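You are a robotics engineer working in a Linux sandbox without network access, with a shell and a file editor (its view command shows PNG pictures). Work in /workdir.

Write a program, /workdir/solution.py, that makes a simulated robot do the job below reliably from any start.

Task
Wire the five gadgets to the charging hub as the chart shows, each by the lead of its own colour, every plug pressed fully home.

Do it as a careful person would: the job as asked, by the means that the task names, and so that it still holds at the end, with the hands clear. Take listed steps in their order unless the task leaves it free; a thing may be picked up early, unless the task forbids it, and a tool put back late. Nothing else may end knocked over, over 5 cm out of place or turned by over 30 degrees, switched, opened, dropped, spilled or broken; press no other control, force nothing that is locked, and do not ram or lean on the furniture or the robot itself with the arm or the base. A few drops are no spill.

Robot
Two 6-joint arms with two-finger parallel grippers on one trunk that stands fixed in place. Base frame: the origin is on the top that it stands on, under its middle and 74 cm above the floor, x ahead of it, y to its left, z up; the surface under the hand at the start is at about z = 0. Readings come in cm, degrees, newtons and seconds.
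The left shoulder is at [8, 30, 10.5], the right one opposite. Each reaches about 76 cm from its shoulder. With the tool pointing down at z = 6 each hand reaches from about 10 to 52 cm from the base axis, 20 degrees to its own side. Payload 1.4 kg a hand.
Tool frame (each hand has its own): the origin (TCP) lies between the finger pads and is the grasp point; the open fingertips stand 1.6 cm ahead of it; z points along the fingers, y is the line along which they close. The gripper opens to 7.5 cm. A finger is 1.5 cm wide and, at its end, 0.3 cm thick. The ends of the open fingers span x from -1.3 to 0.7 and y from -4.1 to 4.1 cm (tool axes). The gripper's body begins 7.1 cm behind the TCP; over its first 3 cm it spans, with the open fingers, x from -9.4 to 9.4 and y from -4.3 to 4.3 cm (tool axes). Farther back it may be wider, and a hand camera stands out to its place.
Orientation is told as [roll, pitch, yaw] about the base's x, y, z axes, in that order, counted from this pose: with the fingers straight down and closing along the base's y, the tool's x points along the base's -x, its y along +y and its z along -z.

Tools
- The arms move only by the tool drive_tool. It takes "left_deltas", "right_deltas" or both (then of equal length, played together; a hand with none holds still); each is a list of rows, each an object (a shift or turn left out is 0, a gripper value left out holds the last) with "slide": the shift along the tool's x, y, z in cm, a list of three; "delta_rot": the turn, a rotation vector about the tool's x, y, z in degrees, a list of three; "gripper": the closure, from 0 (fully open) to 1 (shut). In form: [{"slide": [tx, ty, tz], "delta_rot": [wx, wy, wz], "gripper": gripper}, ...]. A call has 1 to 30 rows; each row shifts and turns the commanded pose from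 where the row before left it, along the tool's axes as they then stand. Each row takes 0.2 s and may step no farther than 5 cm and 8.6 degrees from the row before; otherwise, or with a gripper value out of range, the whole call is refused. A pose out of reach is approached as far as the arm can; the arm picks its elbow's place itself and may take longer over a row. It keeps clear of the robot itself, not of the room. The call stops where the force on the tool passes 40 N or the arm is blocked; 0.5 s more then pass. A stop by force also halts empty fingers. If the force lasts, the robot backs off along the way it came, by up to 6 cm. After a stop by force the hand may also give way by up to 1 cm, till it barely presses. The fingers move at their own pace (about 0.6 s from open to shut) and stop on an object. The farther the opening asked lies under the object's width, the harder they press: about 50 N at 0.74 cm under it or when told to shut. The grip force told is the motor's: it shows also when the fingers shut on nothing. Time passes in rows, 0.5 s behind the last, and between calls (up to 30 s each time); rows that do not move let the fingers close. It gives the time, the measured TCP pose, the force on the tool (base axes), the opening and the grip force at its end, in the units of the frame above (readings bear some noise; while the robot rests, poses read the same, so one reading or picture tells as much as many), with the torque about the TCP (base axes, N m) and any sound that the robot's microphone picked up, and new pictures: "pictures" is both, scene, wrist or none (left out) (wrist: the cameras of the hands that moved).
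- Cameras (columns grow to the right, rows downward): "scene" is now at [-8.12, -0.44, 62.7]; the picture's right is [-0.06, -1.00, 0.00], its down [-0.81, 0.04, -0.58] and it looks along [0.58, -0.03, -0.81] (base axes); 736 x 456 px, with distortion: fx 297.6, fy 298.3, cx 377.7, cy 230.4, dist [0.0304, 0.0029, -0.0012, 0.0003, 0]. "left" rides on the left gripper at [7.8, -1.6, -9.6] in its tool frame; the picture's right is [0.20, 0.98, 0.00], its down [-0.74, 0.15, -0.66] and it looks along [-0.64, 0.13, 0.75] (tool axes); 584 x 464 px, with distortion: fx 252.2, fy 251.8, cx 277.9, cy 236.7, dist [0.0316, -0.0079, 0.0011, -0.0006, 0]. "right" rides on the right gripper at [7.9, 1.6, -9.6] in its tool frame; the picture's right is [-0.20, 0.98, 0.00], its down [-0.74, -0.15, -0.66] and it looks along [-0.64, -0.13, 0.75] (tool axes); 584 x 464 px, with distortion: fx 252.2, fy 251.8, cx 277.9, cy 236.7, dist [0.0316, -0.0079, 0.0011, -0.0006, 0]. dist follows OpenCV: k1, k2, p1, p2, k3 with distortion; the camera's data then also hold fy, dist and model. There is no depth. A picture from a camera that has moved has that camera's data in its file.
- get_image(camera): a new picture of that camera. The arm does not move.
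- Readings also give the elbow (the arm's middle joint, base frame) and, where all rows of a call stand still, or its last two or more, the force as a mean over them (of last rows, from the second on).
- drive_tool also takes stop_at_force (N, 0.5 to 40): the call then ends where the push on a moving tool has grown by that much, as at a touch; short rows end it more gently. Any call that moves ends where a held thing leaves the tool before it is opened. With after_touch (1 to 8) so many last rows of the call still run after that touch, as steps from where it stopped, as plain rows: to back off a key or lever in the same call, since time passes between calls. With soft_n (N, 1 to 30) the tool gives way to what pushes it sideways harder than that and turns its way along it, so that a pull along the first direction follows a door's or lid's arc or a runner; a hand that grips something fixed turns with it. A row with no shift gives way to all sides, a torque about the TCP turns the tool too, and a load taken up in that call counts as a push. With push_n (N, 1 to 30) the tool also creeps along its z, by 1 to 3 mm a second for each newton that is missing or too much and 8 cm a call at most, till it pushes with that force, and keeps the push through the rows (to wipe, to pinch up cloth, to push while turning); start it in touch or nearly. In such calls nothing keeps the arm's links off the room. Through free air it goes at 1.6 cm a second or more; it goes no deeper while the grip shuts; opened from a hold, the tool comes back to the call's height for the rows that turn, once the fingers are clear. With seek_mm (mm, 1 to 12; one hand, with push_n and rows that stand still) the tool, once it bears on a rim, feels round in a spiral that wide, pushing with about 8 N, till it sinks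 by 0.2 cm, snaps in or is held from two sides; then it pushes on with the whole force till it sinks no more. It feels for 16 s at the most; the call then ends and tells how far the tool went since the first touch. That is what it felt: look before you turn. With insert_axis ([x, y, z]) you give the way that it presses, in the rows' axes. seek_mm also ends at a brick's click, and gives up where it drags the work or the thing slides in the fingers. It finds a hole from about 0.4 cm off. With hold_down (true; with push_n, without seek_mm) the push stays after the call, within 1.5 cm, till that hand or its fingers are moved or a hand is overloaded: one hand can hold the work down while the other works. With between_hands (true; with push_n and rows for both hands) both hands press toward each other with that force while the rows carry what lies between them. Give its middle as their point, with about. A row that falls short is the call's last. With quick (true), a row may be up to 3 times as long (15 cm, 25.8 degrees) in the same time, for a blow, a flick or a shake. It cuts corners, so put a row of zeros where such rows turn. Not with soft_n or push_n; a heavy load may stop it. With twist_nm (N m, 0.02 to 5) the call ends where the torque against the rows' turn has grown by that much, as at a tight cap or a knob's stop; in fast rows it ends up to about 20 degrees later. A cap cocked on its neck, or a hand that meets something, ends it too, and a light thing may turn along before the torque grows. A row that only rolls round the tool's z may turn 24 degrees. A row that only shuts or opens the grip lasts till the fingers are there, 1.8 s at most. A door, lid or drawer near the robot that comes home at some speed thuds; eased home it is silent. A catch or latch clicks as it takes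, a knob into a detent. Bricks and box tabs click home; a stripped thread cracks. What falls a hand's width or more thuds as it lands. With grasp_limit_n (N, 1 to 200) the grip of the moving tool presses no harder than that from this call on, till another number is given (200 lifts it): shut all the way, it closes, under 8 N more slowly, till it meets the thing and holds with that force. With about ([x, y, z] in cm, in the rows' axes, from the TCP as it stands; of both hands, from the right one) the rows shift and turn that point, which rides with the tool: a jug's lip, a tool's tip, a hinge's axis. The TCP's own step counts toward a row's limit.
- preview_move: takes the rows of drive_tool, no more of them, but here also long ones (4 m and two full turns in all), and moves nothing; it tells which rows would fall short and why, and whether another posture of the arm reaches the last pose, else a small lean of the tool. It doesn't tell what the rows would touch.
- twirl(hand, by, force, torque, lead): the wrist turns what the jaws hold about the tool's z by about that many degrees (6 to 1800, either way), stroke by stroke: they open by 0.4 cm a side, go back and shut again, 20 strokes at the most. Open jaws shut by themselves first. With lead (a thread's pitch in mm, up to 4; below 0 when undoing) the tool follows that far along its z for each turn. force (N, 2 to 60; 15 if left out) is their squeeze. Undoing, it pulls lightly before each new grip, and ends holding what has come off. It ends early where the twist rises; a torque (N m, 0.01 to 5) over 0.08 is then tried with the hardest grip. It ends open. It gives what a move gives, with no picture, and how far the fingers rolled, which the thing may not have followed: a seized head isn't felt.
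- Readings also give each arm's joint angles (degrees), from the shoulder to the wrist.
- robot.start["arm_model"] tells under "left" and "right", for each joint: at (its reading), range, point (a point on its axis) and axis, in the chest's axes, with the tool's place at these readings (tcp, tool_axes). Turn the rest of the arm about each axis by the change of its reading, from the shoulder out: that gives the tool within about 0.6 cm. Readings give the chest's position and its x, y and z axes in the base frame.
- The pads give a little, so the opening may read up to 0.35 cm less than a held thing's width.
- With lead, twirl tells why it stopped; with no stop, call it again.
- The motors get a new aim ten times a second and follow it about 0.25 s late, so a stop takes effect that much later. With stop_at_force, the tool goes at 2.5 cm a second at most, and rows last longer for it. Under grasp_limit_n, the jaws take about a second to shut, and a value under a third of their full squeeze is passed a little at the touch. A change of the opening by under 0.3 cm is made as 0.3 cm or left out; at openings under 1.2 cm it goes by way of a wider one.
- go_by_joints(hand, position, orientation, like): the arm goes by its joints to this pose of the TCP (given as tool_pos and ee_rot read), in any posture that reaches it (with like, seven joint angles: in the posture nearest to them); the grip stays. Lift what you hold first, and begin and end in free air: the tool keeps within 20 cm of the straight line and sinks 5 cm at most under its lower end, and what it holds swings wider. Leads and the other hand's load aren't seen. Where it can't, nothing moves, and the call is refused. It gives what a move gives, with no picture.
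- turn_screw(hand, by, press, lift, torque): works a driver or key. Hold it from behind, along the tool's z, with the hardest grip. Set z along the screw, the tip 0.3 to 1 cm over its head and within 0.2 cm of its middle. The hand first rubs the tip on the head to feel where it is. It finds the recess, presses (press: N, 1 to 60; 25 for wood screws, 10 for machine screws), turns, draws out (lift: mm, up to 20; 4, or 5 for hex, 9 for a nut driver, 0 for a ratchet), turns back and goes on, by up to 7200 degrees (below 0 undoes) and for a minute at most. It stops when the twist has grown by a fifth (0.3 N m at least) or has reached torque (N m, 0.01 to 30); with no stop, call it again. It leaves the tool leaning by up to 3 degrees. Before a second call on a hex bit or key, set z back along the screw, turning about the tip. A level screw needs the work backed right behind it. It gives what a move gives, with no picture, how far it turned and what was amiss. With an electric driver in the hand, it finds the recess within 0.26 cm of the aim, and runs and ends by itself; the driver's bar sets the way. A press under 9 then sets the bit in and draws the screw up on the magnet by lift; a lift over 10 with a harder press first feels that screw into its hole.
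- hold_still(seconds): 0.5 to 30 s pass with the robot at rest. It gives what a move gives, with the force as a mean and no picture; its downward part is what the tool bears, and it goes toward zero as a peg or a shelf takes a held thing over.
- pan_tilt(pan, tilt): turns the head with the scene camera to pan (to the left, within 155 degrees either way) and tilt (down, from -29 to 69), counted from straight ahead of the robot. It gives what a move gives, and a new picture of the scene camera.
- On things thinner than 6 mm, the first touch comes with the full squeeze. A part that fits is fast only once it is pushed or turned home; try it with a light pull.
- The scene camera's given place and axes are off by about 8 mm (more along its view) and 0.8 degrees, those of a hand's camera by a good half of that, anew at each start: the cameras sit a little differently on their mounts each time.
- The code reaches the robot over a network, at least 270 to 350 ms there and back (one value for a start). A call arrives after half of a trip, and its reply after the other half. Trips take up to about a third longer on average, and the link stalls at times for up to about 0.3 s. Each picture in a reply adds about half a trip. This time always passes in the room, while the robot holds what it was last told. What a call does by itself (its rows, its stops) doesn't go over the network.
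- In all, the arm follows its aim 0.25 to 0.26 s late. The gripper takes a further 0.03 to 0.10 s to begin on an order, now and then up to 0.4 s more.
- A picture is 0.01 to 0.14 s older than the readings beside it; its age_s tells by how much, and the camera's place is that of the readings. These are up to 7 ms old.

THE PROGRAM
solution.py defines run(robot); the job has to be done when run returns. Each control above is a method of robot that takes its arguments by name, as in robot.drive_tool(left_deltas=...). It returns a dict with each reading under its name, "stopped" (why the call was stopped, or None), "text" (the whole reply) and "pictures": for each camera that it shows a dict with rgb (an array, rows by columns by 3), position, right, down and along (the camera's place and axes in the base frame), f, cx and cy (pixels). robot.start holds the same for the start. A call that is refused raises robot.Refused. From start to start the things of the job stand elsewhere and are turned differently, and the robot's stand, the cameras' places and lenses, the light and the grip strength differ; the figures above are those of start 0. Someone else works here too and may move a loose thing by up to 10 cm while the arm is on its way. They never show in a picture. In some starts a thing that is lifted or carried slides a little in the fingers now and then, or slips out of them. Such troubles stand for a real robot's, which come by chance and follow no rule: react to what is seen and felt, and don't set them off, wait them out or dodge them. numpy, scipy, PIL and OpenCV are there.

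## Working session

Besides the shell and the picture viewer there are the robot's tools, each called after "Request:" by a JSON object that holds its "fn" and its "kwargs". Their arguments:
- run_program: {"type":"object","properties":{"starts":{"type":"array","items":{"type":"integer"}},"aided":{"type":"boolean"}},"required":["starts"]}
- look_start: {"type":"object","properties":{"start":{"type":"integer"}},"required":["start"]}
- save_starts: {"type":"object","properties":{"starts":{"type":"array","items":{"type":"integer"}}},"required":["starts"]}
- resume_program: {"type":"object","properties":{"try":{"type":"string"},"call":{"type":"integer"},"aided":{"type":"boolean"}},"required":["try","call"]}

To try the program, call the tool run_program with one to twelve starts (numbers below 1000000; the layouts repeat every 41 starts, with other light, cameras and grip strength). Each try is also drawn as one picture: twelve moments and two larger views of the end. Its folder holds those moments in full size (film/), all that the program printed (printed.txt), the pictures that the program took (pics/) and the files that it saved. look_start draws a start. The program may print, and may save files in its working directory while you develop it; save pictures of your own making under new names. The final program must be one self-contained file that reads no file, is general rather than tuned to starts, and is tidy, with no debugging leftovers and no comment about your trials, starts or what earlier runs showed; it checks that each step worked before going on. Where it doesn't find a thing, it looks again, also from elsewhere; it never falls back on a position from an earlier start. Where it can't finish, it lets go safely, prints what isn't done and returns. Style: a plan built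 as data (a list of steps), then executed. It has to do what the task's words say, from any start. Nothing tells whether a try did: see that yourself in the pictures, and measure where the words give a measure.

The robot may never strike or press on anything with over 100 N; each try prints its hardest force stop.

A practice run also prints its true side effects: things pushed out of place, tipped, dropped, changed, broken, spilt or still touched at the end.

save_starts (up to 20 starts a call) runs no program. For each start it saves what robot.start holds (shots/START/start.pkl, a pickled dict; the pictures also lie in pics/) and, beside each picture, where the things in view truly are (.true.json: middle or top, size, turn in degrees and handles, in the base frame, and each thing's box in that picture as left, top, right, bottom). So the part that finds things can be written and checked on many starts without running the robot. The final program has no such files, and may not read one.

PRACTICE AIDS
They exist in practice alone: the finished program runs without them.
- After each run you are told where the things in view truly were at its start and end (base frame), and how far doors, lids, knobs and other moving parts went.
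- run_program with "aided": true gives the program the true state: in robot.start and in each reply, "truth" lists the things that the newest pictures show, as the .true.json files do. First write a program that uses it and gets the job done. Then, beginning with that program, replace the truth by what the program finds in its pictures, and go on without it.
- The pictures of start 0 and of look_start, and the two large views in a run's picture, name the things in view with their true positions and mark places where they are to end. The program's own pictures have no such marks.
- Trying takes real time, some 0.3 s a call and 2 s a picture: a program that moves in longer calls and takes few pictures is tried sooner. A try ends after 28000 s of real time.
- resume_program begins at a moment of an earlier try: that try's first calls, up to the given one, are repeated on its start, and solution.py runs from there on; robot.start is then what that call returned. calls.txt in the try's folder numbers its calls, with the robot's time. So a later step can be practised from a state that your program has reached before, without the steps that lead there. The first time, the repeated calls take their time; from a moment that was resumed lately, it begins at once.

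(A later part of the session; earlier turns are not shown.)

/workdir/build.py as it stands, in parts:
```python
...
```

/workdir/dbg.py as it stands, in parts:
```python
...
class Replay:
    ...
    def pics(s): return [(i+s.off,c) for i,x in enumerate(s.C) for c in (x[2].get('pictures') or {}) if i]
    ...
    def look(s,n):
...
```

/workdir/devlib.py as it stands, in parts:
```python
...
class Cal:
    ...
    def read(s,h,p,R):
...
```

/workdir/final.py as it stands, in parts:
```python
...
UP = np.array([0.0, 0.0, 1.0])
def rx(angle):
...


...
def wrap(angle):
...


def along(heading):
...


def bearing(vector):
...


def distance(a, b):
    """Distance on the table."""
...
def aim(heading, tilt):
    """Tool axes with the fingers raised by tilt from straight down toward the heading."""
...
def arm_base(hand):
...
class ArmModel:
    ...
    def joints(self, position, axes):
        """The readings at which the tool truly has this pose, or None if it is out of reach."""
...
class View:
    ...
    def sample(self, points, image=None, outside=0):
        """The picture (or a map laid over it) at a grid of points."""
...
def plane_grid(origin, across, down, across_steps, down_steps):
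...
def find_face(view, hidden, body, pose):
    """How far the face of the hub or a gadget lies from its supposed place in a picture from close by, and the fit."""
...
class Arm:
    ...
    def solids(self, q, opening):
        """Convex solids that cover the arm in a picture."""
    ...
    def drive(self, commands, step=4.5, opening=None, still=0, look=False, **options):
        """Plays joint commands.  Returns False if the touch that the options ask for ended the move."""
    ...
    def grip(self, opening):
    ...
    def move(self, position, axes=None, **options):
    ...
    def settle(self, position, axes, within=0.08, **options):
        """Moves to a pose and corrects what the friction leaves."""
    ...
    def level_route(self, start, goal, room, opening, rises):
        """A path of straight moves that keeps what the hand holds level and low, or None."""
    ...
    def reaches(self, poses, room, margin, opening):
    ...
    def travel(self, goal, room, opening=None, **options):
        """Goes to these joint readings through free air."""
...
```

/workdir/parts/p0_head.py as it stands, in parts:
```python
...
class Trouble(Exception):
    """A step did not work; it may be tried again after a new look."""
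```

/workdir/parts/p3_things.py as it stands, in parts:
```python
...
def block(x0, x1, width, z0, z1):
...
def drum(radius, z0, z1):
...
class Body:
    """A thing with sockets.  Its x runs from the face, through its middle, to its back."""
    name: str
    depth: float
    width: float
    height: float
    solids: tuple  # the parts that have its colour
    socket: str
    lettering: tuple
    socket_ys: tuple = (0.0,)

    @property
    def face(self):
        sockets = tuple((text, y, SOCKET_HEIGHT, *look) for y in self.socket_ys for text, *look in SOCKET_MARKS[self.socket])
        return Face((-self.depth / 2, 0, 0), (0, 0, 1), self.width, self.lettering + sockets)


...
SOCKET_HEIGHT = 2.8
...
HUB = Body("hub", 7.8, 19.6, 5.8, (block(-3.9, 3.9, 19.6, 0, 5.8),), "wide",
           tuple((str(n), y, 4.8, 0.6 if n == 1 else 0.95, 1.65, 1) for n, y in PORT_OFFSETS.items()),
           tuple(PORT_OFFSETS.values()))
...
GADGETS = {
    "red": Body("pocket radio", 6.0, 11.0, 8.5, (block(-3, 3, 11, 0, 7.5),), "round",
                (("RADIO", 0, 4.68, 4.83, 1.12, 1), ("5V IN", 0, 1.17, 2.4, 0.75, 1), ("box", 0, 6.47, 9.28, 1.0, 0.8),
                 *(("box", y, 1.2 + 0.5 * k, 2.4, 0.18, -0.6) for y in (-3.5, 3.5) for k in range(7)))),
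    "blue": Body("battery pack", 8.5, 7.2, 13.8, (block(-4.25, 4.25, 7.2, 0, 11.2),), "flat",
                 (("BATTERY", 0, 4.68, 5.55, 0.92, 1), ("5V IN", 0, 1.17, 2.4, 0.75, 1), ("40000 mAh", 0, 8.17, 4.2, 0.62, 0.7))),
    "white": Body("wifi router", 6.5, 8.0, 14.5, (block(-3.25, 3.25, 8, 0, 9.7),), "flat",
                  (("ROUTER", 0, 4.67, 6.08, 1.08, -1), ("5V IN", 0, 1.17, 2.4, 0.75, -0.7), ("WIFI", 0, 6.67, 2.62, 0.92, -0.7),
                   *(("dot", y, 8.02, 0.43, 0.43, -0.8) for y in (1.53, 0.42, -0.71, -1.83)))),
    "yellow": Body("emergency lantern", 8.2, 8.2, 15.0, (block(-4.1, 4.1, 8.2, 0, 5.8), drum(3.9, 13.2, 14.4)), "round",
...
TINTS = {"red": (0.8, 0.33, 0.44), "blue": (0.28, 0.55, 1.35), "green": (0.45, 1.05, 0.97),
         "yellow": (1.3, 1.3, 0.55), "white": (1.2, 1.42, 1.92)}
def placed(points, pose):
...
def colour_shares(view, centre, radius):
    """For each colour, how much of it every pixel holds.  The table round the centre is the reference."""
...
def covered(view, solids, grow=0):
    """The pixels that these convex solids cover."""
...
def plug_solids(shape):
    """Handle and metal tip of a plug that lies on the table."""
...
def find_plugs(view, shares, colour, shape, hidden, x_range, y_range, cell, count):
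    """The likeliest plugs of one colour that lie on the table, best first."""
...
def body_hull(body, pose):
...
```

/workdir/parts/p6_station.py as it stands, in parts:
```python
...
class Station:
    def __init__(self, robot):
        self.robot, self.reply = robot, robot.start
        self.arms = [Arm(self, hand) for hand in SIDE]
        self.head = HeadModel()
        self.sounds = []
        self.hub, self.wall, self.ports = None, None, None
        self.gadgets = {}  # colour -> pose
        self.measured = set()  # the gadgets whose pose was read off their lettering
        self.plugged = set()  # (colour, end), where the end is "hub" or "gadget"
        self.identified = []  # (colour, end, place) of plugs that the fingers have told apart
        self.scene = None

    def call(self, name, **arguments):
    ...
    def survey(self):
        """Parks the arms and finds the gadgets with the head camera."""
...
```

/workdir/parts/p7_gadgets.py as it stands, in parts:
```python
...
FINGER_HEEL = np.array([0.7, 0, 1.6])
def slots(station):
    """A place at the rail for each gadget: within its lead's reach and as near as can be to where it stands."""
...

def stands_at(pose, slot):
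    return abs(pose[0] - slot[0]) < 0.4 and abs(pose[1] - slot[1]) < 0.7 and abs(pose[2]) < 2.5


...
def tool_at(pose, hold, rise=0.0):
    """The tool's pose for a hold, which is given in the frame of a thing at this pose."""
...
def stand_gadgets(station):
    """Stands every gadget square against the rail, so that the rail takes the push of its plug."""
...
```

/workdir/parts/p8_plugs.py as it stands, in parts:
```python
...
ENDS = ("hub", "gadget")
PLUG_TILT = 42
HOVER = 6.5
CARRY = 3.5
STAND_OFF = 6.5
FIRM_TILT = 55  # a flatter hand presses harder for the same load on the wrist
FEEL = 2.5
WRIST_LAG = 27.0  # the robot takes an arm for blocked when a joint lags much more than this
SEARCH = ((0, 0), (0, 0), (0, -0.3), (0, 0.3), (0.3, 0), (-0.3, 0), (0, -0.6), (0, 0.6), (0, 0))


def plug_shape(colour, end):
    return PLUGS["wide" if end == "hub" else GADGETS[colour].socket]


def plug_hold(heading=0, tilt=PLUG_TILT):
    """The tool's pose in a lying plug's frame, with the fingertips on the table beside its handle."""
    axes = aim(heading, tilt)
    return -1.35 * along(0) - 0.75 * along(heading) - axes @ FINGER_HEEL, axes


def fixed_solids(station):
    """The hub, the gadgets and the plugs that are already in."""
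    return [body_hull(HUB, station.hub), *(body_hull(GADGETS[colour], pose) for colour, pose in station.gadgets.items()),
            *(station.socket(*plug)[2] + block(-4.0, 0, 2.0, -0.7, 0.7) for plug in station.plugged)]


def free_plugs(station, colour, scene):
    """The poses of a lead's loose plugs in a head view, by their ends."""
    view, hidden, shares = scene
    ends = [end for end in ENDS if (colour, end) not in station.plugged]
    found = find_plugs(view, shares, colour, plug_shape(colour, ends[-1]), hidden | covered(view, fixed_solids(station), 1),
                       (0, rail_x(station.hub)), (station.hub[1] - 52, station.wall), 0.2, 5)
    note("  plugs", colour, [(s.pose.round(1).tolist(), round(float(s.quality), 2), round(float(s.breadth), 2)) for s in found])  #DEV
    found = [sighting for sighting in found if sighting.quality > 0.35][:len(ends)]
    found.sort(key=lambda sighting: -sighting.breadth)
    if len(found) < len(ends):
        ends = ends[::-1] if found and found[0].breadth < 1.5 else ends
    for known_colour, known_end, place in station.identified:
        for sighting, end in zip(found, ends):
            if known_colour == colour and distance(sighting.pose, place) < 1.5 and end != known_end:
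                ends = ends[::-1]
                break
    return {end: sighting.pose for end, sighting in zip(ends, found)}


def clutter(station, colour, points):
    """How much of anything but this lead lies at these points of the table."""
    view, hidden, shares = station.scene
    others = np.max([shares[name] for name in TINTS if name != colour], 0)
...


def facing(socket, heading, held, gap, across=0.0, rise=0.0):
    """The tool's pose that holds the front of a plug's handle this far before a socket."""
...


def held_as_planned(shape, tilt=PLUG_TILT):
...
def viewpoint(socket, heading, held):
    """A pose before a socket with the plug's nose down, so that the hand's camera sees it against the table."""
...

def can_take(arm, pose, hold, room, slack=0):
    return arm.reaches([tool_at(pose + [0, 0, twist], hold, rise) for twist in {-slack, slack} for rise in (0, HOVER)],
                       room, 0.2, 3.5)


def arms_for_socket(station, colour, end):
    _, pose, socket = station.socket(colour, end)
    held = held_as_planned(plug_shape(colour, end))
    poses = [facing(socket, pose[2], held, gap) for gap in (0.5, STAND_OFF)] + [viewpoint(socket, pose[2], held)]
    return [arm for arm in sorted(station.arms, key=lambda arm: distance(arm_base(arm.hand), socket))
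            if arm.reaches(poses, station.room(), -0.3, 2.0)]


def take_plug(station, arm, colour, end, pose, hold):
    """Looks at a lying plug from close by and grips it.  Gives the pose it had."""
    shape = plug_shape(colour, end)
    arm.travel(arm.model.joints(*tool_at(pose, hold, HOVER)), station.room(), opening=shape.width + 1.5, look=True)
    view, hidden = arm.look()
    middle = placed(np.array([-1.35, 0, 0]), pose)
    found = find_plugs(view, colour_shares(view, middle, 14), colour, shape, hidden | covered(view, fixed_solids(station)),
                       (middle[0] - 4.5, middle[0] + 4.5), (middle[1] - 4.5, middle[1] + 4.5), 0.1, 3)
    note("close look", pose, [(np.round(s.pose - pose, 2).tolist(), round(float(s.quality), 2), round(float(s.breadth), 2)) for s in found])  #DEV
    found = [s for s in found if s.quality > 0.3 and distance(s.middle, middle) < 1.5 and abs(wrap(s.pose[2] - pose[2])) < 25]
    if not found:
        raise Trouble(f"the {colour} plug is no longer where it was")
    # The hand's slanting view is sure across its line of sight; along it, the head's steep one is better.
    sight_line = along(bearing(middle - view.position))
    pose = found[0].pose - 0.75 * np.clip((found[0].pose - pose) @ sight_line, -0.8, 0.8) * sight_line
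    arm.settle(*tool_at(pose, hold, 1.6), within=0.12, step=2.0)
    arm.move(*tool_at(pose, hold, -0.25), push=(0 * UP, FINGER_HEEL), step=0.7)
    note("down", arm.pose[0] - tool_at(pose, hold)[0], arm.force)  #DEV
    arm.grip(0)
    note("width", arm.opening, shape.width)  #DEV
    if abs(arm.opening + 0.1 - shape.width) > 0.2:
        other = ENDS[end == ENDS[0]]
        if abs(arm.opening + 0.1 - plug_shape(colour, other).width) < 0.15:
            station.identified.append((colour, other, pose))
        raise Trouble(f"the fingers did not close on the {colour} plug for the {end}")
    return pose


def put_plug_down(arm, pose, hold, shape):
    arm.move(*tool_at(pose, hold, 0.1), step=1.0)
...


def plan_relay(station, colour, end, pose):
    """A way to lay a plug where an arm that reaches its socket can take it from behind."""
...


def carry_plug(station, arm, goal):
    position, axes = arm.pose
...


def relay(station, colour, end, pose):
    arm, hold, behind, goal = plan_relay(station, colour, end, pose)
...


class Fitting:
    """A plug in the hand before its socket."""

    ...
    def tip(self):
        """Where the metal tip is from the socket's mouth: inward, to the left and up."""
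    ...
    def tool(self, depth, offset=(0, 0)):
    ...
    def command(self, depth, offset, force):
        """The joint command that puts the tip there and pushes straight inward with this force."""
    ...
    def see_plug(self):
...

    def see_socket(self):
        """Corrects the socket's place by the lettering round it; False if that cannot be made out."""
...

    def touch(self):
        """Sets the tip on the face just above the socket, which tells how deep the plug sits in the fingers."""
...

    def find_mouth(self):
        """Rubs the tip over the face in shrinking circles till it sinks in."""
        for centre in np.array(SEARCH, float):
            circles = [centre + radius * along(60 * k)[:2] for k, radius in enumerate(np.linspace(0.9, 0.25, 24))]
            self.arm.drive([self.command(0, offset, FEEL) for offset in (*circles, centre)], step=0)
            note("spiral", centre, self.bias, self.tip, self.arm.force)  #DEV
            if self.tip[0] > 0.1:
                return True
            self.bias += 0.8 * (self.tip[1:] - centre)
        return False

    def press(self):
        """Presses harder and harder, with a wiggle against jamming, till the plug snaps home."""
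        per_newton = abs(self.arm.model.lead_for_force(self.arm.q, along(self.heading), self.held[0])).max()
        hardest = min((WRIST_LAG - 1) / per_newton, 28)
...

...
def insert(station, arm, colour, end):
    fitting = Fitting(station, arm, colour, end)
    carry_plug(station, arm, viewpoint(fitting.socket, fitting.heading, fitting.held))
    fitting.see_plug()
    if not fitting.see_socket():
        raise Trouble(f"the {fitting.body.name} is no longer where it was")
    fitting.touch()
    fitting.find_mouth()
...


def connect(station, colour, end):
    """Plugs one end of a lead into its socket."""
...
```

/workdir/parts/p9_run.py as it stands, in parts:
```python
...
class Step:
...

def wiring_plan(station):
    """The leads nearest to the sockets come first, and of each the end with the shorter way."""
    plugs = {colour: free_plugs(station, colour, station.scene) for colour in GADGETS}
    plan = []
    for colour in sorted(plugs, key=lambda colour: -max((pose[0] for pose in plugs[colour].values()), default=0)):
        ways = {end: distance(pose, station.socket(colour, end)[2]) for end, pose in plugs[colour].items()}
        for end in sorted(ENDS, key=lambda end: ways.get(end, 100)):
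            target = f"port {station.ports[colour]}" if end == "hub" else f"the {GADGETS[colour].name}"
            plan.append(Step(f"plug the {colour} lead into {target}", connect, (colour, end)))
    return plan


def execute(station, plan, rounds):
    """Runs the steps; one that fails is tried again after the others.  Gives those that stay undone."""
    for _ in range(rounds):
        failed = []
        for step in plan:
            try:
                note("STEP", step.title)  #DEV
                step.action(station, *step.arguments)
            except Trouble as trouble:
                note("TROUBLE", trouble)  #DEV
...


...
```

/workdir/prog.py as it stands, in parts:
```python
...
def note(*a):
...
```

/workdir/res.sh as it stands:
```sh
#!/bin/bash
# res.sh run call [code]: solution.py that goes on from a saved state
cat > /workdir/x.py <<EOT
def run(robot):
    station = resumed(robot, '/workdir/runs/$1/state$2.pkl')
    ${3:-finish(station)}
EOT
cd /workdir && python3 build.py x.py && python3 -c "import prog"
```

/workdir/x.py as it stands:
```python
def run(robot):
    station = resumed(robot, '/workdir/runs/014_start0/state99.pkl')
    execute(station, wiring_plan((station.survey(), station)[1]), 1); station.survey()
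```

View /workdir/v/a.png

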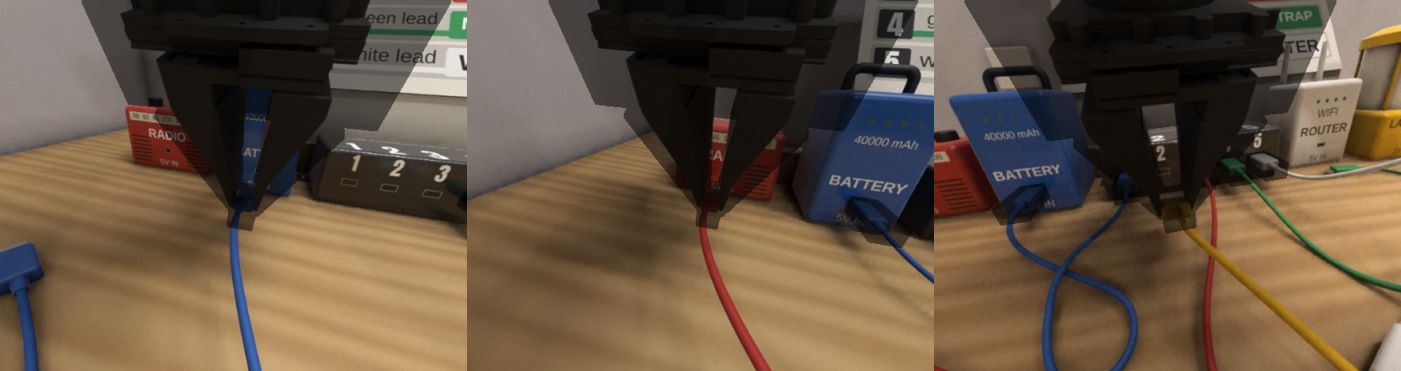

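```bash
cd /workdir && python3 - <<'E'
def sub(f,a,b,cnt=1):
    s=open(f).read(); assert a in s,(f,a); open(f,'w').write(s.replace(a,b,cnt))
def between(f,a,b,new):
    s=open(f).read(); i=s.index(a); j=s.index(b,i) if b else len(s); open(f,'w').write(s[:i]+new+s[j:])
f='parts/p8_plugs.py'
sub(f,'STAND_OFF = 6.5\n','''STAND_OFF = 6.5
LOOK_RISE = 5.5  # from this far above its socket, the face shows below the fingers
BY_HANDLE, BY_CORD = 1.35, 4.9  # how far behind the front of its handle a plug is taken
''')
between(f,'def plug_hold(','def fixed_solids','''def plug_hold(heading=0, tilt=PLUG_TILT, lean=0, back=BY_HANDLE):
    """The tool's pose in a lying plug's frame, with the fingertips on the table on either side of it."""
    axes = rx(lean) @ aim(heading, tilt)
    return -back * along(0) - 0.75 * along(heading) + 0.012 * abs(lean) * UP - axes @ FINGER_HEEL, axes


''')
between(f,'def clutter(','def facing(','''def clutter(station, colours, points):
    """How much of these colours, or of the robot, shows at rows of points on the table."""
    view, hidden, shares = station.scene
    things = np.max([hidden.astype(np.float32), *(shares[colour] for colour in colours)], 0)
    return view.sample(points + 0.3 * UP, things, outside=1).max(-1)


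def crowding(station, colour, pose, back):
    """How much lies where the fingers would come down to take a plug this far behind its front."""
    view, _, shares = station.scene
    things = covered(view, fixed_solids(station), 1)
    half = 1.0 if back == BY_HANDLE else 0.3

    def most(colours, ys):
        grid = plane_grid(placed(np.array([-back, 0, 0.3]), pose), along(pose[2]), along(pose[2] + 90),
                          np.linspace(-1.0, 0.8, 7), np.r_[ys, -ys])
        return np.sort(view.sample(grid, np.max([shares[name] for name in colours], 0) * ~things), None)[-2]

    return max(most(set(TINTS) - {colour}, np.linspace(0, half + 0.7, 6)), most([colour], half + np.array([0.65, 0.85])))


''')
between(f,'def can_take(','def put_plug_down','''def can_take(arm, pose, hold, room, slack=0):
    return arm.reaches([tool_at(pose + [0, 0, twist], hold, rise) for twist in {-slack, slack} for rise in (0, HOVER)],
                       room, 0.2, 3.0)


def arms_for_socket(station, colour, end):
    _, pose, socket = station.socket(colour, end)
    held = held_as_planned(plug_shape(colour, end))
    poses = [facing(socket, pose[2], held, gap, 0, rise) for gap, rise in ((0.5, 0), (STAND_OFF, 0), (STAND_OFF, LOOK_RISE))]
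    return [arm for arm in sorted(station.arms, key=lambda arm: distance(arm_base(arm.hand), socket))
            if arm.reaches(poses + [viewpoint(socket, pose[2], held)], station.room(), -0.3, 2.0)]


def look_closely(station, arm, colour, shape, pose):
    """Checks with the hand's camera that a plug still lies there, and gives its pose more exactly."""
    view, hidden = arm.look()
    middle = placed(np.array([-BY_HANDLE, 0, 0]), pose)
    shares = colour_shares(view, middle, 14)
    found = find_plugs(view, shares, colour, shape, hidden | covered(view, fixed_solids(station)),
                       (middle[0] - 4.5, middle[0] + 4.5), (middle[1] - 4.5, middle[1] + 4.5), 0.1, 3)
    note("close look", pose, [(np.round(s.pose - pose, 2).tolist(), round(float(s.quality), 2), round(float(s.breadth), 2)) for s in found])  #DEV
    for sighting in found:
        if sighting.quality > 0.3 and distance(sighting.middle, middle) < 1.5 and abs(wrap(sighting.pose[2] - pose[2])) < 25:
            # The hand's slanting view is sure across its line of sight; along it, the head's steep one is better.
            sight_line = along(bearing(middle - view.position))
            return sighting.pose - 0.75 * np.clip((sighting.pose - pose) @ sight_line, -0.8, 0.8) * sight_line
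    handle = covered(view, [placed(plug_solids(shape)[0], pose)]) & ~hidden
    note("  colour there", handle.sum(), shares[colour][handle].mean() if handle.any() else None)  #DEV
    if handle.sum() > 50 and shares[colour][handle].mean() < 0.2:
        raise Trouble(f"the {colour} plug is no longer where it was")
    return pose


def take_plug(station, arm, colour, end, pose, hold):
    """Looks at a lying plug from close by and grips it."""
    shape = plug_shape(colour, end)
    arm.travel(arm.model.joints(*tool_at(pose, hold, HOVER)), station.room(), opening=shape.width + 1.5, look=True)
    pose = look_closely(station, arm, colour, shape, pose)
    arm.settle(*tool_at(pose, hold, 1.6), within=0.12, step=2.0)
    arm.move(*tool_at(pose, hold, -0.25), push=(0 * UP, FINGER_HEEL), step=0.7)
    note("down", arm.pose[0] - tool_at(pose, hold)[0], arm.force)  #DEV
    arm.grip(0)
    note("width", arm.opening, shape.width)  #DEV


def holds_flat(station, arm, colour, end, pose):
    """Whether the fingers have closed on the two edges of this plug's handle.  They also tell the two ends apart."""
    other = other_end(end)
    misfit = {name: abs(arm.opening + 0.1 - plug_shape(colour, name).width) for name in ENDS}
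    if misfit[other] < 0.12 and (colour, other) not in station.plugged:
        station.identified.append((colour, other, pose))
        raise Trouble(f"this is the {colour} plug for the {other}")
    return misfit[end] < 0.2


''')
between(f,'def plan_relay(','def carry_plug','''def relay_grips(station, colour, pose):
    """The arms and holds with which a lying plug can be taken, the handiest first."""
    room = station.room(floor=-5)
    backs = sorted((BY_HANDLE, BY_CORD), key=lambda back: max(crowding(station, colour, pose, back), CROWDED) + 0.02 * back)
    for back, lean in itertools.product(backs, (0, 12, -12, 24, -24)):
        for tilt, heading, arm in itertools.product((PLUG_TILT, 20, 0) if back == BY_HANDLE else (0, 20), (0, 180), station.arms):
            hold = plug_hold(heading, tilt, lean, back)
            if can_take(arm, pose, hold, room, 3):
                yield arm, hold


def relay_goals(station, colour, end, pose):
    """Poses on the way to its socket at which a plug may be laid down, the best first."""
    socket, other = station.socket(colour, end)[2], other_end(end)
    goals = np.array(list(itertools.product(np.arange(station.hub[0] - 12, 11, -3), pose[1] + np.arange(-36, 37, 3),
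                                            np.arange(-75, 76, 15))))
    beside = np.array([(x, y, 0) for x in np.arange(-3.6, 1, 0.6) for y in np.arange(-1.8, 1.9, 0.6)])
    cost = (0.6 * np.hypot(*(goals - pose).T[:2]) + 0.6 * np.hypot(*(goals - socket).T[:2]) + 0.08 * abs(goals[:, 2])
            + 0.04 * abs(wrap(goals[:, 2] - pose[2]))
            + 30 * clutter(station, set(TINTS) - {colour}, np.array([placed(beside, goal) for goal in goals])))
    if (colour, other) in station.plugged:
        cost += 3 * np.maximum(np.hypot(*(goals - station.socket(colour, other)[2]).T[:2]) - 0.75 * GADGETS[colour].lead, 0)
    elif other in station.loose[colour]:
        cost += 4 * np.maximum(6 - np.hypot(*(goals - station.loose[colour][other]).T[:2]), 0)
    return goals[np.argsort(cost)]


def plan_relay(station, colour, end, pose, grips):
    """A way to lay a plug where an arm that reaches its socket can take it from behind."""
    room, takers = station.room(floor=-5), arms_for_socket(station, colour, end)
    for goal in relay_goals(station, colour, end, pose)[:600]:
        sprung = goal + [0, 0, 0.3 * wrap(pose[2] - goal[2])]  # the springy lead turns its plug part of the way back
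        behind = goal - 5 * along(goal[2])
        if any(can_take(arm, sprung, plug_hold(), room, 18) for arm in takers):
            for arm, hold in grips:
                if can_take(arm, goal, hold, room) and can_take(arm, behind, hold, room):
                    if arm.level_route(tool_at(pose, hold, CARRY), tool_at(behind, hold, 2), room, 2.0, (0,)):
                        return arm, hold, behind, goal
    raise Trouble(f"no arm can bring the {colour} plug within reach")


''')
between(f,'def relay(','class Fitting','''def relay(station, colour, end, pose, grips=None):
    """Lays a plug down anew, clear of other things and pointing toward the sockets."""
    taken = grips is not None
    grips = grips or list(itertools.islice(relay_grips(station, colour, pose), 8))
    arm, hold, behind, goal = plan_relay(station, colour, end, pose, grips)
    note("RELAY", colour, end, pose, goal, arm.hand, hold[0], hold[1][:, 2])  #DEV
    if not taken:
        take_plug(station, arm, colour, end, pose, hold)
    carry_plug(station, arm, tool_at(behind, hold, 2))
    arm.move(*tool_at(goal, hold, 1.2), step=1.5)
    put_plug_down(arm, goal, hold, plug_shape(colour, end))


''')
sub(f,'''def plug_shape(''','''def other_end(end):
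    return ENDS[end == ENDS[0]]


def plug_shape(''')
sub(f,'FEEL = 2.5\n','FEEL = 2.5\nCROWDED = 0.35\n')
between(f,'    def see_socket(','    def touch','''    def see_socket(self, within):
        """Corrects the socket's place by the lettering round it; False if that is not seen so near its supposed place."""
        view, hidden = self.arm.look()
        place, axes = self.plug
        plugs = [place + block(-3.6, 0, self.shape.width, -0.6, 0.6) @ axes.T, *plugs_in(self.station)]
        shift, fit = find_face(view, hidden | covered(view, plugs, 1), self.body, self.pose)
        note("face", shift, round(float(fit), 2), self.tip)  #DEV
        if fit < 0.45 or np.hypot(*shift[1:]) > within:
            return False
        self.pose, self.socket = self.pose + shift * [1, 1, 0], self.socket + shift * [1, 1, 0]
        self.socket[2] = SOCKET_HEIGHT + shift[2]
        return True

''')
sub(f,'''look=True)
        self.see_socket()
        self.arm.move(*self.tool(-0.4''','''look=True)
        self.see_socket(0.5)
        self.arm.move(*self.tool(-0.4''')
sub(f,'''look=True)
        self.see_socket()
        note("touch"''','''look=True)
        self.see_socket(0.4)
        note("touch"''')
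between(f,'def fixed_solids(','def free_plugs','''def plugs_in(station):
    return [station.socket(*plug)[2] + block(-4.0, 0, 2.0, -0.7, 0.7) for plug in station.plugged]


def fixed_solids(station):
    """The hub, the gadgets and the plugs that are already in."""
    return [body_hull(HUB, station.hub), *(body_hull(GADGETS[colour], pose) for colour, pose in station.gadgets.items()),
            *plugs_in(station)]


''')
between(f,'    def find_mouth(','    def press','''    def find_mouth(self):
        """Rubs the tip over the face in shrinking circles till it sinks in or no longer follows the circles' centre."""
        last_aim, last_tip = np.zeros(2), np.full(2, np.inf)
        for centre in np.array(SEARCH, float):
            circles = [centre + radius * along(60 * k)[:2] for k, radius in enumerate(np.linspace(0.9, 0.25, 24))]
            self.arm.drive([self.command(0, offset, FEEL) for offset in (*circles, centre)], step=0)
            note("spiral", centre, self.bias, self.tip, self.arm.force)  #DEV
            caught = distance(centre - self.bias, last_aim) > 0.25 and distance(self.tip[1:], last_tip) < 0.08
            if self.tip[0] > 0.1 or caught:
                return
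            last_aim, last_tip = centre - self.bias, self.tip[1:]
            self.bias += 0.8 * (self.tip[1:] - centre)

''')
sub(f,'''    carry_plug(station, arm, viewpoint(fitting.socket, fitting.heading, fitting.held))
    fitting.see_plug()
    if not fitting.see_socket():
        raise Trouble(f"the {fitting.body.name} is no longer where it was")
''','''    carry_plug(station, arm, fitting.tool(fitting.shape.tip - STAND_OFF, (0, LOOK_RISE)))
    if not fitting.see_socket(1.4):
        raise Trouble(f"the {fitting.body.name} is no longer where it was")
    arm.move(*viewpoint(fitting.socket, fitting.heading, fitting.held), step=2.0, look=True)
    fitting.see_plug()
''')
between(f,'def connect(',None,'''def survey_plugs(station):
    station.survey()
    station.loose = {colour: free_plugs(station, colour, station.scene) for colour in GADGETS}


def connect(station, colour, end):
    """Plugs one end of a lead into its socket."""
    for _ in range(4):
        survey_plugs(station)
        astray = end == "gadget" and not stands_at(station.gadgets[colour], slots(station)[colour], 1.5)
        if astray or not arms_for_socket(station, colour, end):
            stand_gadgets(station)
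            survey_plugs(station)
        pose = station.loose[colour].get(end)
        if pose is None:
            raise Trouble(f"the {colour} plug for the {end} is nowhere to be seen")
        takers = [arm for arm in arms_for_socket(station, colour, end)
                  if can_take(arm, pose, plug_hold(), station.room(floor=-5), 4)]
        crowded = [crowding(station, colour, pose, back) > CROWDED for back in (BY_HANDLE, BY_CORD)]
        note("crowding", [round(float(crowding(station, colour, pose, back)), 2) for back in (BY_HANDLE, BY_CORD)])  #DEV
        if not takers or crowded == [True, False]:
            relay(station, colour, end, pose)
            continue
        note("TAKE", colour, end, pose, takers[0].hand)  #DEV
        take_plug(station, takers[0], colour, end, pose, plug_hold())
        if holds_flat(station, takers[0], colour, end, pose):
            return insert(station, takers[0], colour, end)
        if takers[0].opening < 0.5:
            raise Trouble(f"the fingers missed the {colour} plug")
        relay(station, colour, end, pose, [(takers[0], plug_hold())])
    raise Trouble(f"the {colour} plug does not stay where it is laid")
''')
sub(f,'''    ends = [end for end in ENDS if (colour, end) not in station.plugged]
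''','''    ends = [end for end in ENDS if (colour, end) not in station.plugged]
    if not ends:
        return {}
''')
sub('parts/p7_gadgets.py','''def stands_at(pose, slot):
    return abs(pose[0] - slot[0]) < 0.4 and abs(pose[1] - slot[1]) < 0.7 and abs(pose[2]) < 2.5''','''def stands_at(pose, slot, leeway=1.0):
    return (abs(pose - slot) < leeway * np.array([0.4, 0.7, 2.5])).all()''')
f='parts/p3_things.py'
sub(f,'''    socket_ys: tuple = (0.0,)
''','''    socket_ys: tuple = (0.0,)
    lead: float = 40.0  # about how far apart its lead lets the two plugs lie
''')
sub(f,'''("40000 mAh", 0, 8.17, 4.2, 0.62, 0.7))),''','''("40000 mAh", 0, 8.17, 4.2, 0.62, 0.7)),
                 lead=27.0),''')
sub(f,'''for y in (1.53, 0.42, -0.71, -1.83)))),''','''for y in (1.53, 0.42, -0.71, -1.83))), lead=27.0),''')
sub('parts/p6_station.py','''        self.scene = None
''','''        self.loose = {}  # colour -> end -> pose of the plugs that lie on the table
        self.scene = None
''')
f='parts/p9_run.py'
between(f,'def wiring_plan(','def execute','''def wiring_plan(station):
    """Leads whose plugs lie free come first, and of those the ones nearest to the sockets.

    Each lead is a springy hairpin.  Taking the plug on the sockets' side first opens it; the other would flip it over.
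    """
    survey_plugs(station)

    def rank(colour):
        poses = station.loose[colour].values()
        return (sum(crowding(station, colour, pose, BY_HANDLE) > CROWDED for pose in poses) + 2 - len(poses),
                -max((pose[0] for pose in poses), default=0))

    plan = []
    for colour in sorted(GADGETS, key=rank):
        for end in sorted(ENDS[::-1], key=lambda end: -station.loose[colour].get(end, [0])[0]):
            target = f"port {station.ports[colour]}" if end == "hub" else f"the {GADGETS[colour].name}"
            plan.append(Step(f"plug the {colour} lead into {target}", connect, (colour, end)))
    return plan


''')
E
python3 build.py && cat > t1.py <<'E'
from dbg import *
import time
R=Replay('014_start0'); n=[p for p,c in R.pics() if c=='scene' and p>85][0]; print(n)
st,_,view,_=R.look(n)
robot=[drum(4.5,0,25),*(s for a in st.arms for s in a.solids(a.q,a.opening))]
st.scene=view,covered(view,robot,1),colour_shares(view,st.hub-[15,0,0],25)
st.loose={c:free_plugs(st,c,st.scene) for c in GADGETS}
for c in GADGETS:
  for end,pose in st.loose[c].items():
    t=time.time()
    takers=[a.hand for a in arms_for_socket(st,c,end) if can_take(a,pose,plug_hold(),st.room(floor=-5),4)]
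    print(c,end,pose,[round(float(crowding(st,c,pose,b)),2) for b in (BY_HANDLE,BY_CORD)],[a.hand for a in arms_for_socket(st,c,end)],takers,end=' ')
    if not takers:
        g=list(itertools.islice(relay_grips(st,c,pose),8))
        try: a,h,b,goal=plan_relay(st,c,end,pose,g); print(len(g),a.hand,h[0],h[1][:,2],goal,end=' ')
        except Trouble as e: print(len(g),e,end=' ')
    print(round(time.time()-t,1))
print(st.gadgets)
E
python3 t1.py
```

```text
86
red hub [19.39 41.34 92.65] [0.08, 0.13] ['left', 'right'] ['left'] 0.0
red gadget [23.95 41.39 89.5 ] [0.2, 0.14] ['left'] ['left'] 0.0
blue hub [29.79 35.8  79.02] [0.65, 0.79] ['left', 'right'] ['left'] 0.0
blue gadget [34.13 34.99 77.29] [0.87, 0.72] ['left'] ['left'] 0.0
white hub [21.06  1.12 97.3 ] [0.36, 0.27] ['right', 'left'] ['right'] 0.0
white gadget [25.49  1.26 97.09] [0.37, 0.27] ['right', 'left'] ['right'] 0.0
yellow hub [ 13.05 -11.35  88.57] [0.15, 0.08] ['left', 'right'] [] 8 right [-1.4  0.   1.6] [ 0.  0. -1.] [32.2   0.65 15.  ] 0.1
yellow gadget [ 17.67 -11.31  89.4 ] [0.08, 0.08] ['right'] ['right'] 0.0
green hub [ 36.84 -12.65 103.13] [0.23, 0.16] ['left', 'right'] [] 8 right [-1.99  0.    1.74] [ 0.34  0.   -0.94] [35.2  -9.65  0.  ] 0.1
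green gadget [ 41.18 -11.73 104.79] [0.17, 0.18] ['right'] [] 7 right [-1.99  0.71  1.88] [ 0.34 -0.38 -0.86] [ 35.2  -20.73   0.  ] 0.1
{'red': array([48.37, 32.48,  0.33]), 'blue': array([47.11, 20.56, -0.15]), 'white': array([ 48.02, -12.25,  -0.78]), 'yellow': array([ 47.32, -22.52,   0.41]), 'green': array([ 46.99, -35.67,   0.42])}
```

```bash
cd /workdir && python3 - <<'E'
def sub(f,a,b,cnt=1):
    s=open(f).read(); assert a in s,(f,a); open(f,'w').write(s.replace(a,b,cnt))
f='parts/p8_plugs.py'
sub(f,'''    return max(most(set(TINTS) - {colour}, np.linspace(0, half + 0.7, 6)), most([colour], half + np.array([0.65, 0.85])))
''','''    return max(most(unlike(colour), np.linspace(0, half + 0.7, 6)), most(TINTS, half + np.array([0.65, 0.85])))
''')
sub(f,'''def clutter(''','''def unlike(colour):
    """The colours that cannot be taken for this one: the rim of a blue thing on wood looks white."""
    return set(TINTS) - ({"blue", "white"} if colour in ("blue", "white") else {colour})


def clutter(''')
E
python3 build.py && python3 t1.py | cut -c1-60 && cat > ed.py <<'E'
def sub(f,a,b,cnt=1):
    f=f if '/' in f else __import__('glob').glob(f'/workdir/parts/{f}*.py')[0]
    s=open(f).read(); assert a in s,(f,a); open(f,'w').write(s.replace(a,b,cnt))
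def between(f,a,b,new):
    f=f if '/' in f else __import__('glob').glob(f'/workdir/parts/{f}*.py')[0]
    s=open(f).read(); i=s.index(a); j=s.index(b,i) if b else len(s); open(f,'w').write(s[:i]+new+s[j:])
E
./res.sh 014_start0 85 "execute(station, wiring_plan(station),1); station.survey()"
```

```text
86
red hub [19.39 41.34 92.65] [0.1, 0.15] ['left', 'right'] ['
red gadget [23.95 41.39 89.5 ] [0.2, 0.15] ['left'] ['left']
blue hub [29.79 35.8  79.02] [0.16, 0.21] ['left', 'right'] 
blue gadget [34.13 34.99 77.29] [0.14, 0.21] ['left'] ['left
white hub [21.06  1.12 97.3 ] [0.08, 0.07] ['right', 'left']
white gadget [25.49  1.26 97.09] [0.15, 0.09] ['right', 'lef
yellow hub [ 13.05 -11.35  88.57] [0.15, 0.09] ['left', 'rig
yellow gadget [ 17.67 -11.31  89.4 ] [0.09, 0.08] ['right'] 
green hub [ 36.84 -12.65 103.13] [0.23, 0.16] ['left', 'righ
green gadget [ 41.18 -11.73 104.79] [0.17, 0.2] ['right'] []
{'red': array([48.37, 32.48,  0.33]), 'blue': array([47.11, 
```

Request:
{"fn": "resume_program", "kwargs": {"try": "runs/014_start0", "call": 85}}

```text
start 0: the program ran to its end; ended at 864 s after 217 calls; force stops 0; side effects: yellow plug a is still touched; yellow plug b is still touched; picture: runs/018_start0/film.png
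truly, at the start (base frame, cm): red lead middle [21.7, 26.8, 0.2]; red small plug middle [23.9, 40.2, 0.6], turned 0.0 degrees; blue lead middle [30.1, 24.4, 0.2]; blue wide plug middle [29.6, 34.5, 0.5], turned -10.0 degrees; blue small plug middle [33.9, 33.6, 0.5], turned -10.0 degrees; white lead middle [24.0, -9.8, 0.2]; white wide plug middle [21.2, -0.1, 0.5], turned 4.0 degrees; white small plug middle [25.6, 0.0, 0.5], turned 4.0 degrees; yellow lead middle [15.7, -26.2, 0.2]; yellow wide plug middle [13.3, -12.3, 0.5], turned 1.0 degrees; yellow small plug middle [17.7, -12.2, 0.6], turned 1.0 degrees; green lead middle [35.9, -27.3, 0.2]; green wide plug middle [37.0, -13.8, 0.5], turned 12.0 degrees; green small plug middle [41.3, -13.0, 0.5], turned 12.0 degrees; emergency lantern middle [45.6, -22.6, 7.5], turned -85.0 degrees; pocket radio middle [45.0, 32.5, 4.3], turned -94.0 degrees
truly, at the end (base frame, cm): red lead middle [34.2, 16.3, 2.5]; red wide plug middle [42.0, 4.5, 2.7], turned -90.0 degrees; red small plug middle [44.2, 32.4, 2.8], turned -90.0 degrees; blue lead middle [33.3, 15.1, 1.7]; blue wide plug middle [42.0, 11.8, 2.8], turned -93.0 degrees; blue small plug middle [41.5, 20.5, 2.8], turned -88.0 degrees; white lead middle [33.3, -8.3, 1.5]; white wide plug middle [42.0, -2.7, 2.8], turned -90.0 degrees; white small plug middle [43.5, -12.2, 2.8], turned -91.0 degrees; yellow lead middle [-10.0, -29.3, 52.1]; yellow wide plug middle [-6.6, -27.8, 26.7], turned 94.0 degrees; yellow small plug middle [-16.8, -28.9, 75.8], turned -92.0 degrees; green lead middle [31.4, -11.7, 0.6]; green wide plug middle [42.0, 0.9, 2.8], turned -89.0 degrees; green small plug middle [44.2, -12.6, 0.5], turned -2.0 degrees
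```

```bash
cd /workdir; python3 lg.py 018_start0 85 900 e | grep -v "heard: snap\|eased" | cut -c1-170
```

```text
86 STEP plug the green lead into the mosquito trap
87 crowding [0.17, 0.22]
87 RELAY green gadget [ 41.17 -11.71 104.82] [ 35.2 -20.71 0. ] right [-1.99 0.71 1.88] [ 0.34 -0.38 -0.86]
89 close look [ 41.17 -11.71 104.82] [([-0.21, 0.24, -3.87], 1.0, 1.44), ([-4.43, -0.53, -10.99], 1.0, 1.83)]
92 width 0.0 1.4
101 crowding [0.1, 0.2]
101 RELAY green gadget [ 42.68 -11.57 94.91] [ 35.2 -20.57 30. ] left [-0.71 0.71 1.88] [-0.34 -0.38 -0.86]
103 close look [ 42.68 -11.57 94.91] [([0.05, -0.1, -0.01], 1.0, 1.53)]
108 width 0.0 1.4
117 TROUBLE the green plug for the gadget is nowhere to be seen
117 STEP plug the green lead into port 4
118 crowding [0.21, 0.18]
118 RELAY green hub [ 36.85 -12.6 102.49] [35.2 -6.6 0. ] right [-1.99 0. 1.74] [ 0.34 0. -0.94]
120 close look [ 36.85 -12.6 102.49] [([-0.44, 0.07, -0.1], 1.0, 1.83)]
124 width 1.72 1.8
133 crowding [0.21, 0.21]
133 TAKE green hub [36.03 -5.52 34.54] right
135 close look [36.03 -5.52 34.54] [([0.05, 0.33, -0.32], 0.94, 1.83)]
138 width 1.72 1.8
139 face [-0.17 0.14 -0.01] 0.77 [-5.72 0.05 5.35]
140 held [0.05 0.08] 0.79 0.86
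141 face [0.11 0.13 0.07] 0.72 [-1.56 0.03 -0.05]
144 face [ 0.27 -0.28 0.05] 0.73 [ 0.33 -0.06 0.92]
144 touch [0.06 0.22 0.94] [-4.6 -1.6 0.3]
145 spiral [0. 0.] [0. 0.] [0.21 0.02 0.26] [-3.3 0. 0.5]
146 press 11 [ 0.71 -0.09 0.36] [-10.9 0.1 0.8] False
147 press 17 [ 1.22 -0.23 0.33] [-17.4 -1.6 -1.6] True
150 STEP plug the blue lead into the battery pack
154 crowding [0.16, 0.11]
154 TAKE blue gadget [34.09 34.99 79.44] left
156 close look [34.09 34.99 79.44] [([-4.36, 1.06, -6.65], 1.0, 2.12), ([-0.06, 0.12, -0.42], 1.0, 1.45)]
159 width 1.3 1.4
160 face [-0.04 -0.01 -0.06] 0.74 [-5.77 0.04 5.61]
161 held [0.14 0.21] 0.77 0.92
162 face [0.19 0.06 0.02] 0.58 [-1.39 0.09 0.25]
165 face [ 0.15 0.2 -0.01] 0.5 [-0.01 -0.14 0.59]
165 touch [-0.16 -0.34 0.62] [-3.5 -0.1 -0.2]
166 spiral [0. 0.] [0. 0.] [0.06 0.04 0.01] [-2.7 -0.4 0.4]
167 spiral [0. 0.] [0.03 0.01] [0.08 0.06 0.01] [-2.1 0. -0.4]
168 spiral [ 0. -0.3] [0.08 0.02] [ 0.14 -0.01 0.01] [-4.1 0.4 2.5]
169 press 11 [ 0.45 -0.1 0.15] [-13.3 1.3 1.5] False
170 press 17 [ 0.87 -0.17 0.26] [-18.1 -0.9 1.1] True
173 STEP plug the blue lead into port 1
177 crowding [0.1, 0.21]
177 TAKE blue hub [29.83 34.73 68.36] left
179 close look [29.83 34.73 68.36] [([-0.09, 0.1, 1.62], 1.0, 1.91)]
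184 width 1.7 1.8
185 face [-0.23 -0.04 0.05] 0.78 [-5.61 0.09 5.43]
186 held [0.15 0.21] 0.78 0.73
187 face [-0.01 0.08 0.04] 0.71 [-1.63 -0.04 -0.1 ]
190 face [0.26 0.15 0.07] 0.69 [ 0.3 -0.19 0.81]
190 touch [ 0.03 -0.34 0.77] [-4.8 -0.2 0.9]
191 spiral [0. 0.] [0. 0.] [ 0.23 -0.03 0.07] [-2.2 0.5 -1. ]
192 press 11 [ 0.93 -0.12 0.11] [-8.4 -0.1 -2.5] True
195 STEP plug the white lead into the wifi router
199 crowding [0.14, 0.16]
199 TAKE white gadget [25.46 1.25 98.57] right
201 close look [25.46 1.25 98.57] [([-0.17, 0.66, -9.33], 1.0, 1.6), ([-4.67, 0.63, -16.06], 1.0, 2.17)]
206 width 1.3 1.4
207 face [ 0.4 -0.17 -0.15] 0.59 [-5.81 -0.04 5.45]
208 held [0.07 0.03] 0.43 0.69
209 face [ 0.15 0.32 -0.06] 0.47 [-1.61 -0.11 -0.11]
212 face [ 0.1 -0.18 -0.04] 0.46 [-0.43 -0.01 0.35]
212 touch [-0.54 0.17 0.33] [-2.3 0.4 -1. ]
213 spiral [0. 0.] [0. 0.] [0.07 0.05 0.08] [-1.7 -0.2 -1.2]
214 spiral [0. 0.] [0.04 0.07] [ 0.09 -0.03 0.08] [-2.9 0.1 0.2]
215 spiral [ 0. -0.3] [0.01 0.13] [0.09 0.02 0.09] [-5.1 -1.6 1.7]
216 press 11 [0.34 0. 0.21] [-12.4 0.2 2. ] False
217 press 17 [ 0.91 -0.17 0.26] [-15.9 -0.9 0.1] True
220 STEP plug the white lead into port 5
224 crowding [0.09, 0.1]
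224 TAKE white hub [ 21.05 1.27 106.2 ] right
226 close look [ 21.05 1.27 106.2 ] [([-0.51, 0.69, 2.89], 1.0, 2.04)]
229 width 1.74 1.8
231 face [ 0.18 0.1 -0.12] 0.72 [-5.7 0.04 5.31]
232 held [0.07 0.05] 0.55 0.9
233 face [-0.22 0.15 0.06] 0.76 [-1.48 0.17 0.13]
236 face [ 0.25 -0.22 0.05] 0.77 [0.19 0.1 0.86]
236 touch [-0.06 0.32 0.87] [-3.5 0.6 -0.4]
237 spiral [0. 0.] [0. 0.] [ 0.19 -0.02 0.18] [-3.2 0.1 1. ]
238 press 11 [ 0.53 -0.11 0.18] [-11. -1. -0.6] False
239 press 17 [ 1.2 -0.15 0.29] [-16.5 -0.3 -1.5] True
242 STEP plug the red lead into the pocket radio
246 crowding [0.2, 0.14]
246 TAKE red gadget [24.01 41.4 86.72] left
248 close look [24.01 41.4 86.72] [([-4.57, 0.26, -5.6], 1.0, 1.95), ([-0.27, 0.32, 3.88], 0.98, 1.04)]
251 width 1.11 1.2
252 face [-0.17 0.25 0.03] 0.67 [-5.55 -0.06 5.47]
253 held [0.14 0.21] 0.71 0.88
254 face [-0.03 -0.16 -0.07] 0.52 [-1.62 -0.14 -0.11]
257 face [ 0.28 -0.03 -0.02] 0.44 [0.35 0.12 0.85]
257 touch [0.35 0.12 0.85] [-5.3 0. 0.3]
258 spiral [0. 0.] [0. 0.] [ 0.27 -0. 0.19] [-1.7 -0.1 -0.3]
259 press 11 [ 0.71 -0.09 0.37] [-11. -0.3 0.5] False
260 press 17 [ 1.23 -0.15 0.47] [-16.8 -0.6 0.9] True
263 STEP plug the red lead into port 3
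267 crowding [0.07, 0.13]
267 TAKE red hub [19.5 41.45 85.29] left
269 close look [19.5 41.45 85.29] [([-0.17, 0.49, 4.2], 0.97, 1.69)]
272 width 1.7 1.8
273 face [-0.17 -0.12 0.06] 0.78 [-5.7 0.37 5.6 ]
274 held [0.13 0.17] 0.7 0.8
275 face [-0.06 0.14 0.07] 0.68 [-1.62 0.15 -0.31]
278 face [0.21 0.14 0.09] 0.68 [ 0.29 -0.09 0.96]
278 touch [ 0.07 -0.22 0.94] [-4.4 1.5 0.2]
279 spiral [0. 0.] [0. 0.] [ 0.05 -0.08 -0.08] [-2.1 -1.4 -0.1]
280 spiral [0. 0.] [-0.06 -0.06] [ 0.12 0.03 -0.09] [-1.8 -0.7 -1.2]
281 press 11 [ 0.53 -0.1 0.01] [-10.7 -0.1 0.3] False
282 press 17 [ 1.08 -0.12 0.06] [-14. -1.1 -2.9] True
285 STEP plug the yellow lead into the emergency lantern
289 crowding [0.1, 0.1]
289 RELAY yellow gadget [ 17.61 -11.28 87.23] [ 29.2 -14.28 0. ] right [-2.65 0. 1.66] [ 0.67 0. -0.74]
291 close look [ 17.61 -11.28 87.23] [([-0.14, 0.91, 2.82], 1.0, 1.38), ([-4.39, 0.74, -10.52], 1.0, 2.03)]
295 width 1.09 1.2
296 #296 t=847.4 right ## ["right hand out of reach, approached as far as the arm can: row 17 (row 17: the arm would meet the robot's body; short by 0.4 cm and 4.0 degree
296 TROUBLE the right arm stopped: it fell short
297 #297 t=848.8 ## ["right hand out of reach, approached as far as the arm can: row 1 (row 1: the arm would meet the robot's body; short by 0.9 cm and 0.0 degrees)"]
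297 let_go the right arm stopped: it fell short
297 STEP plug the yellow lead into port 2
301 TROUBLE the yellow plug for the hub is nowhere to be seen
```

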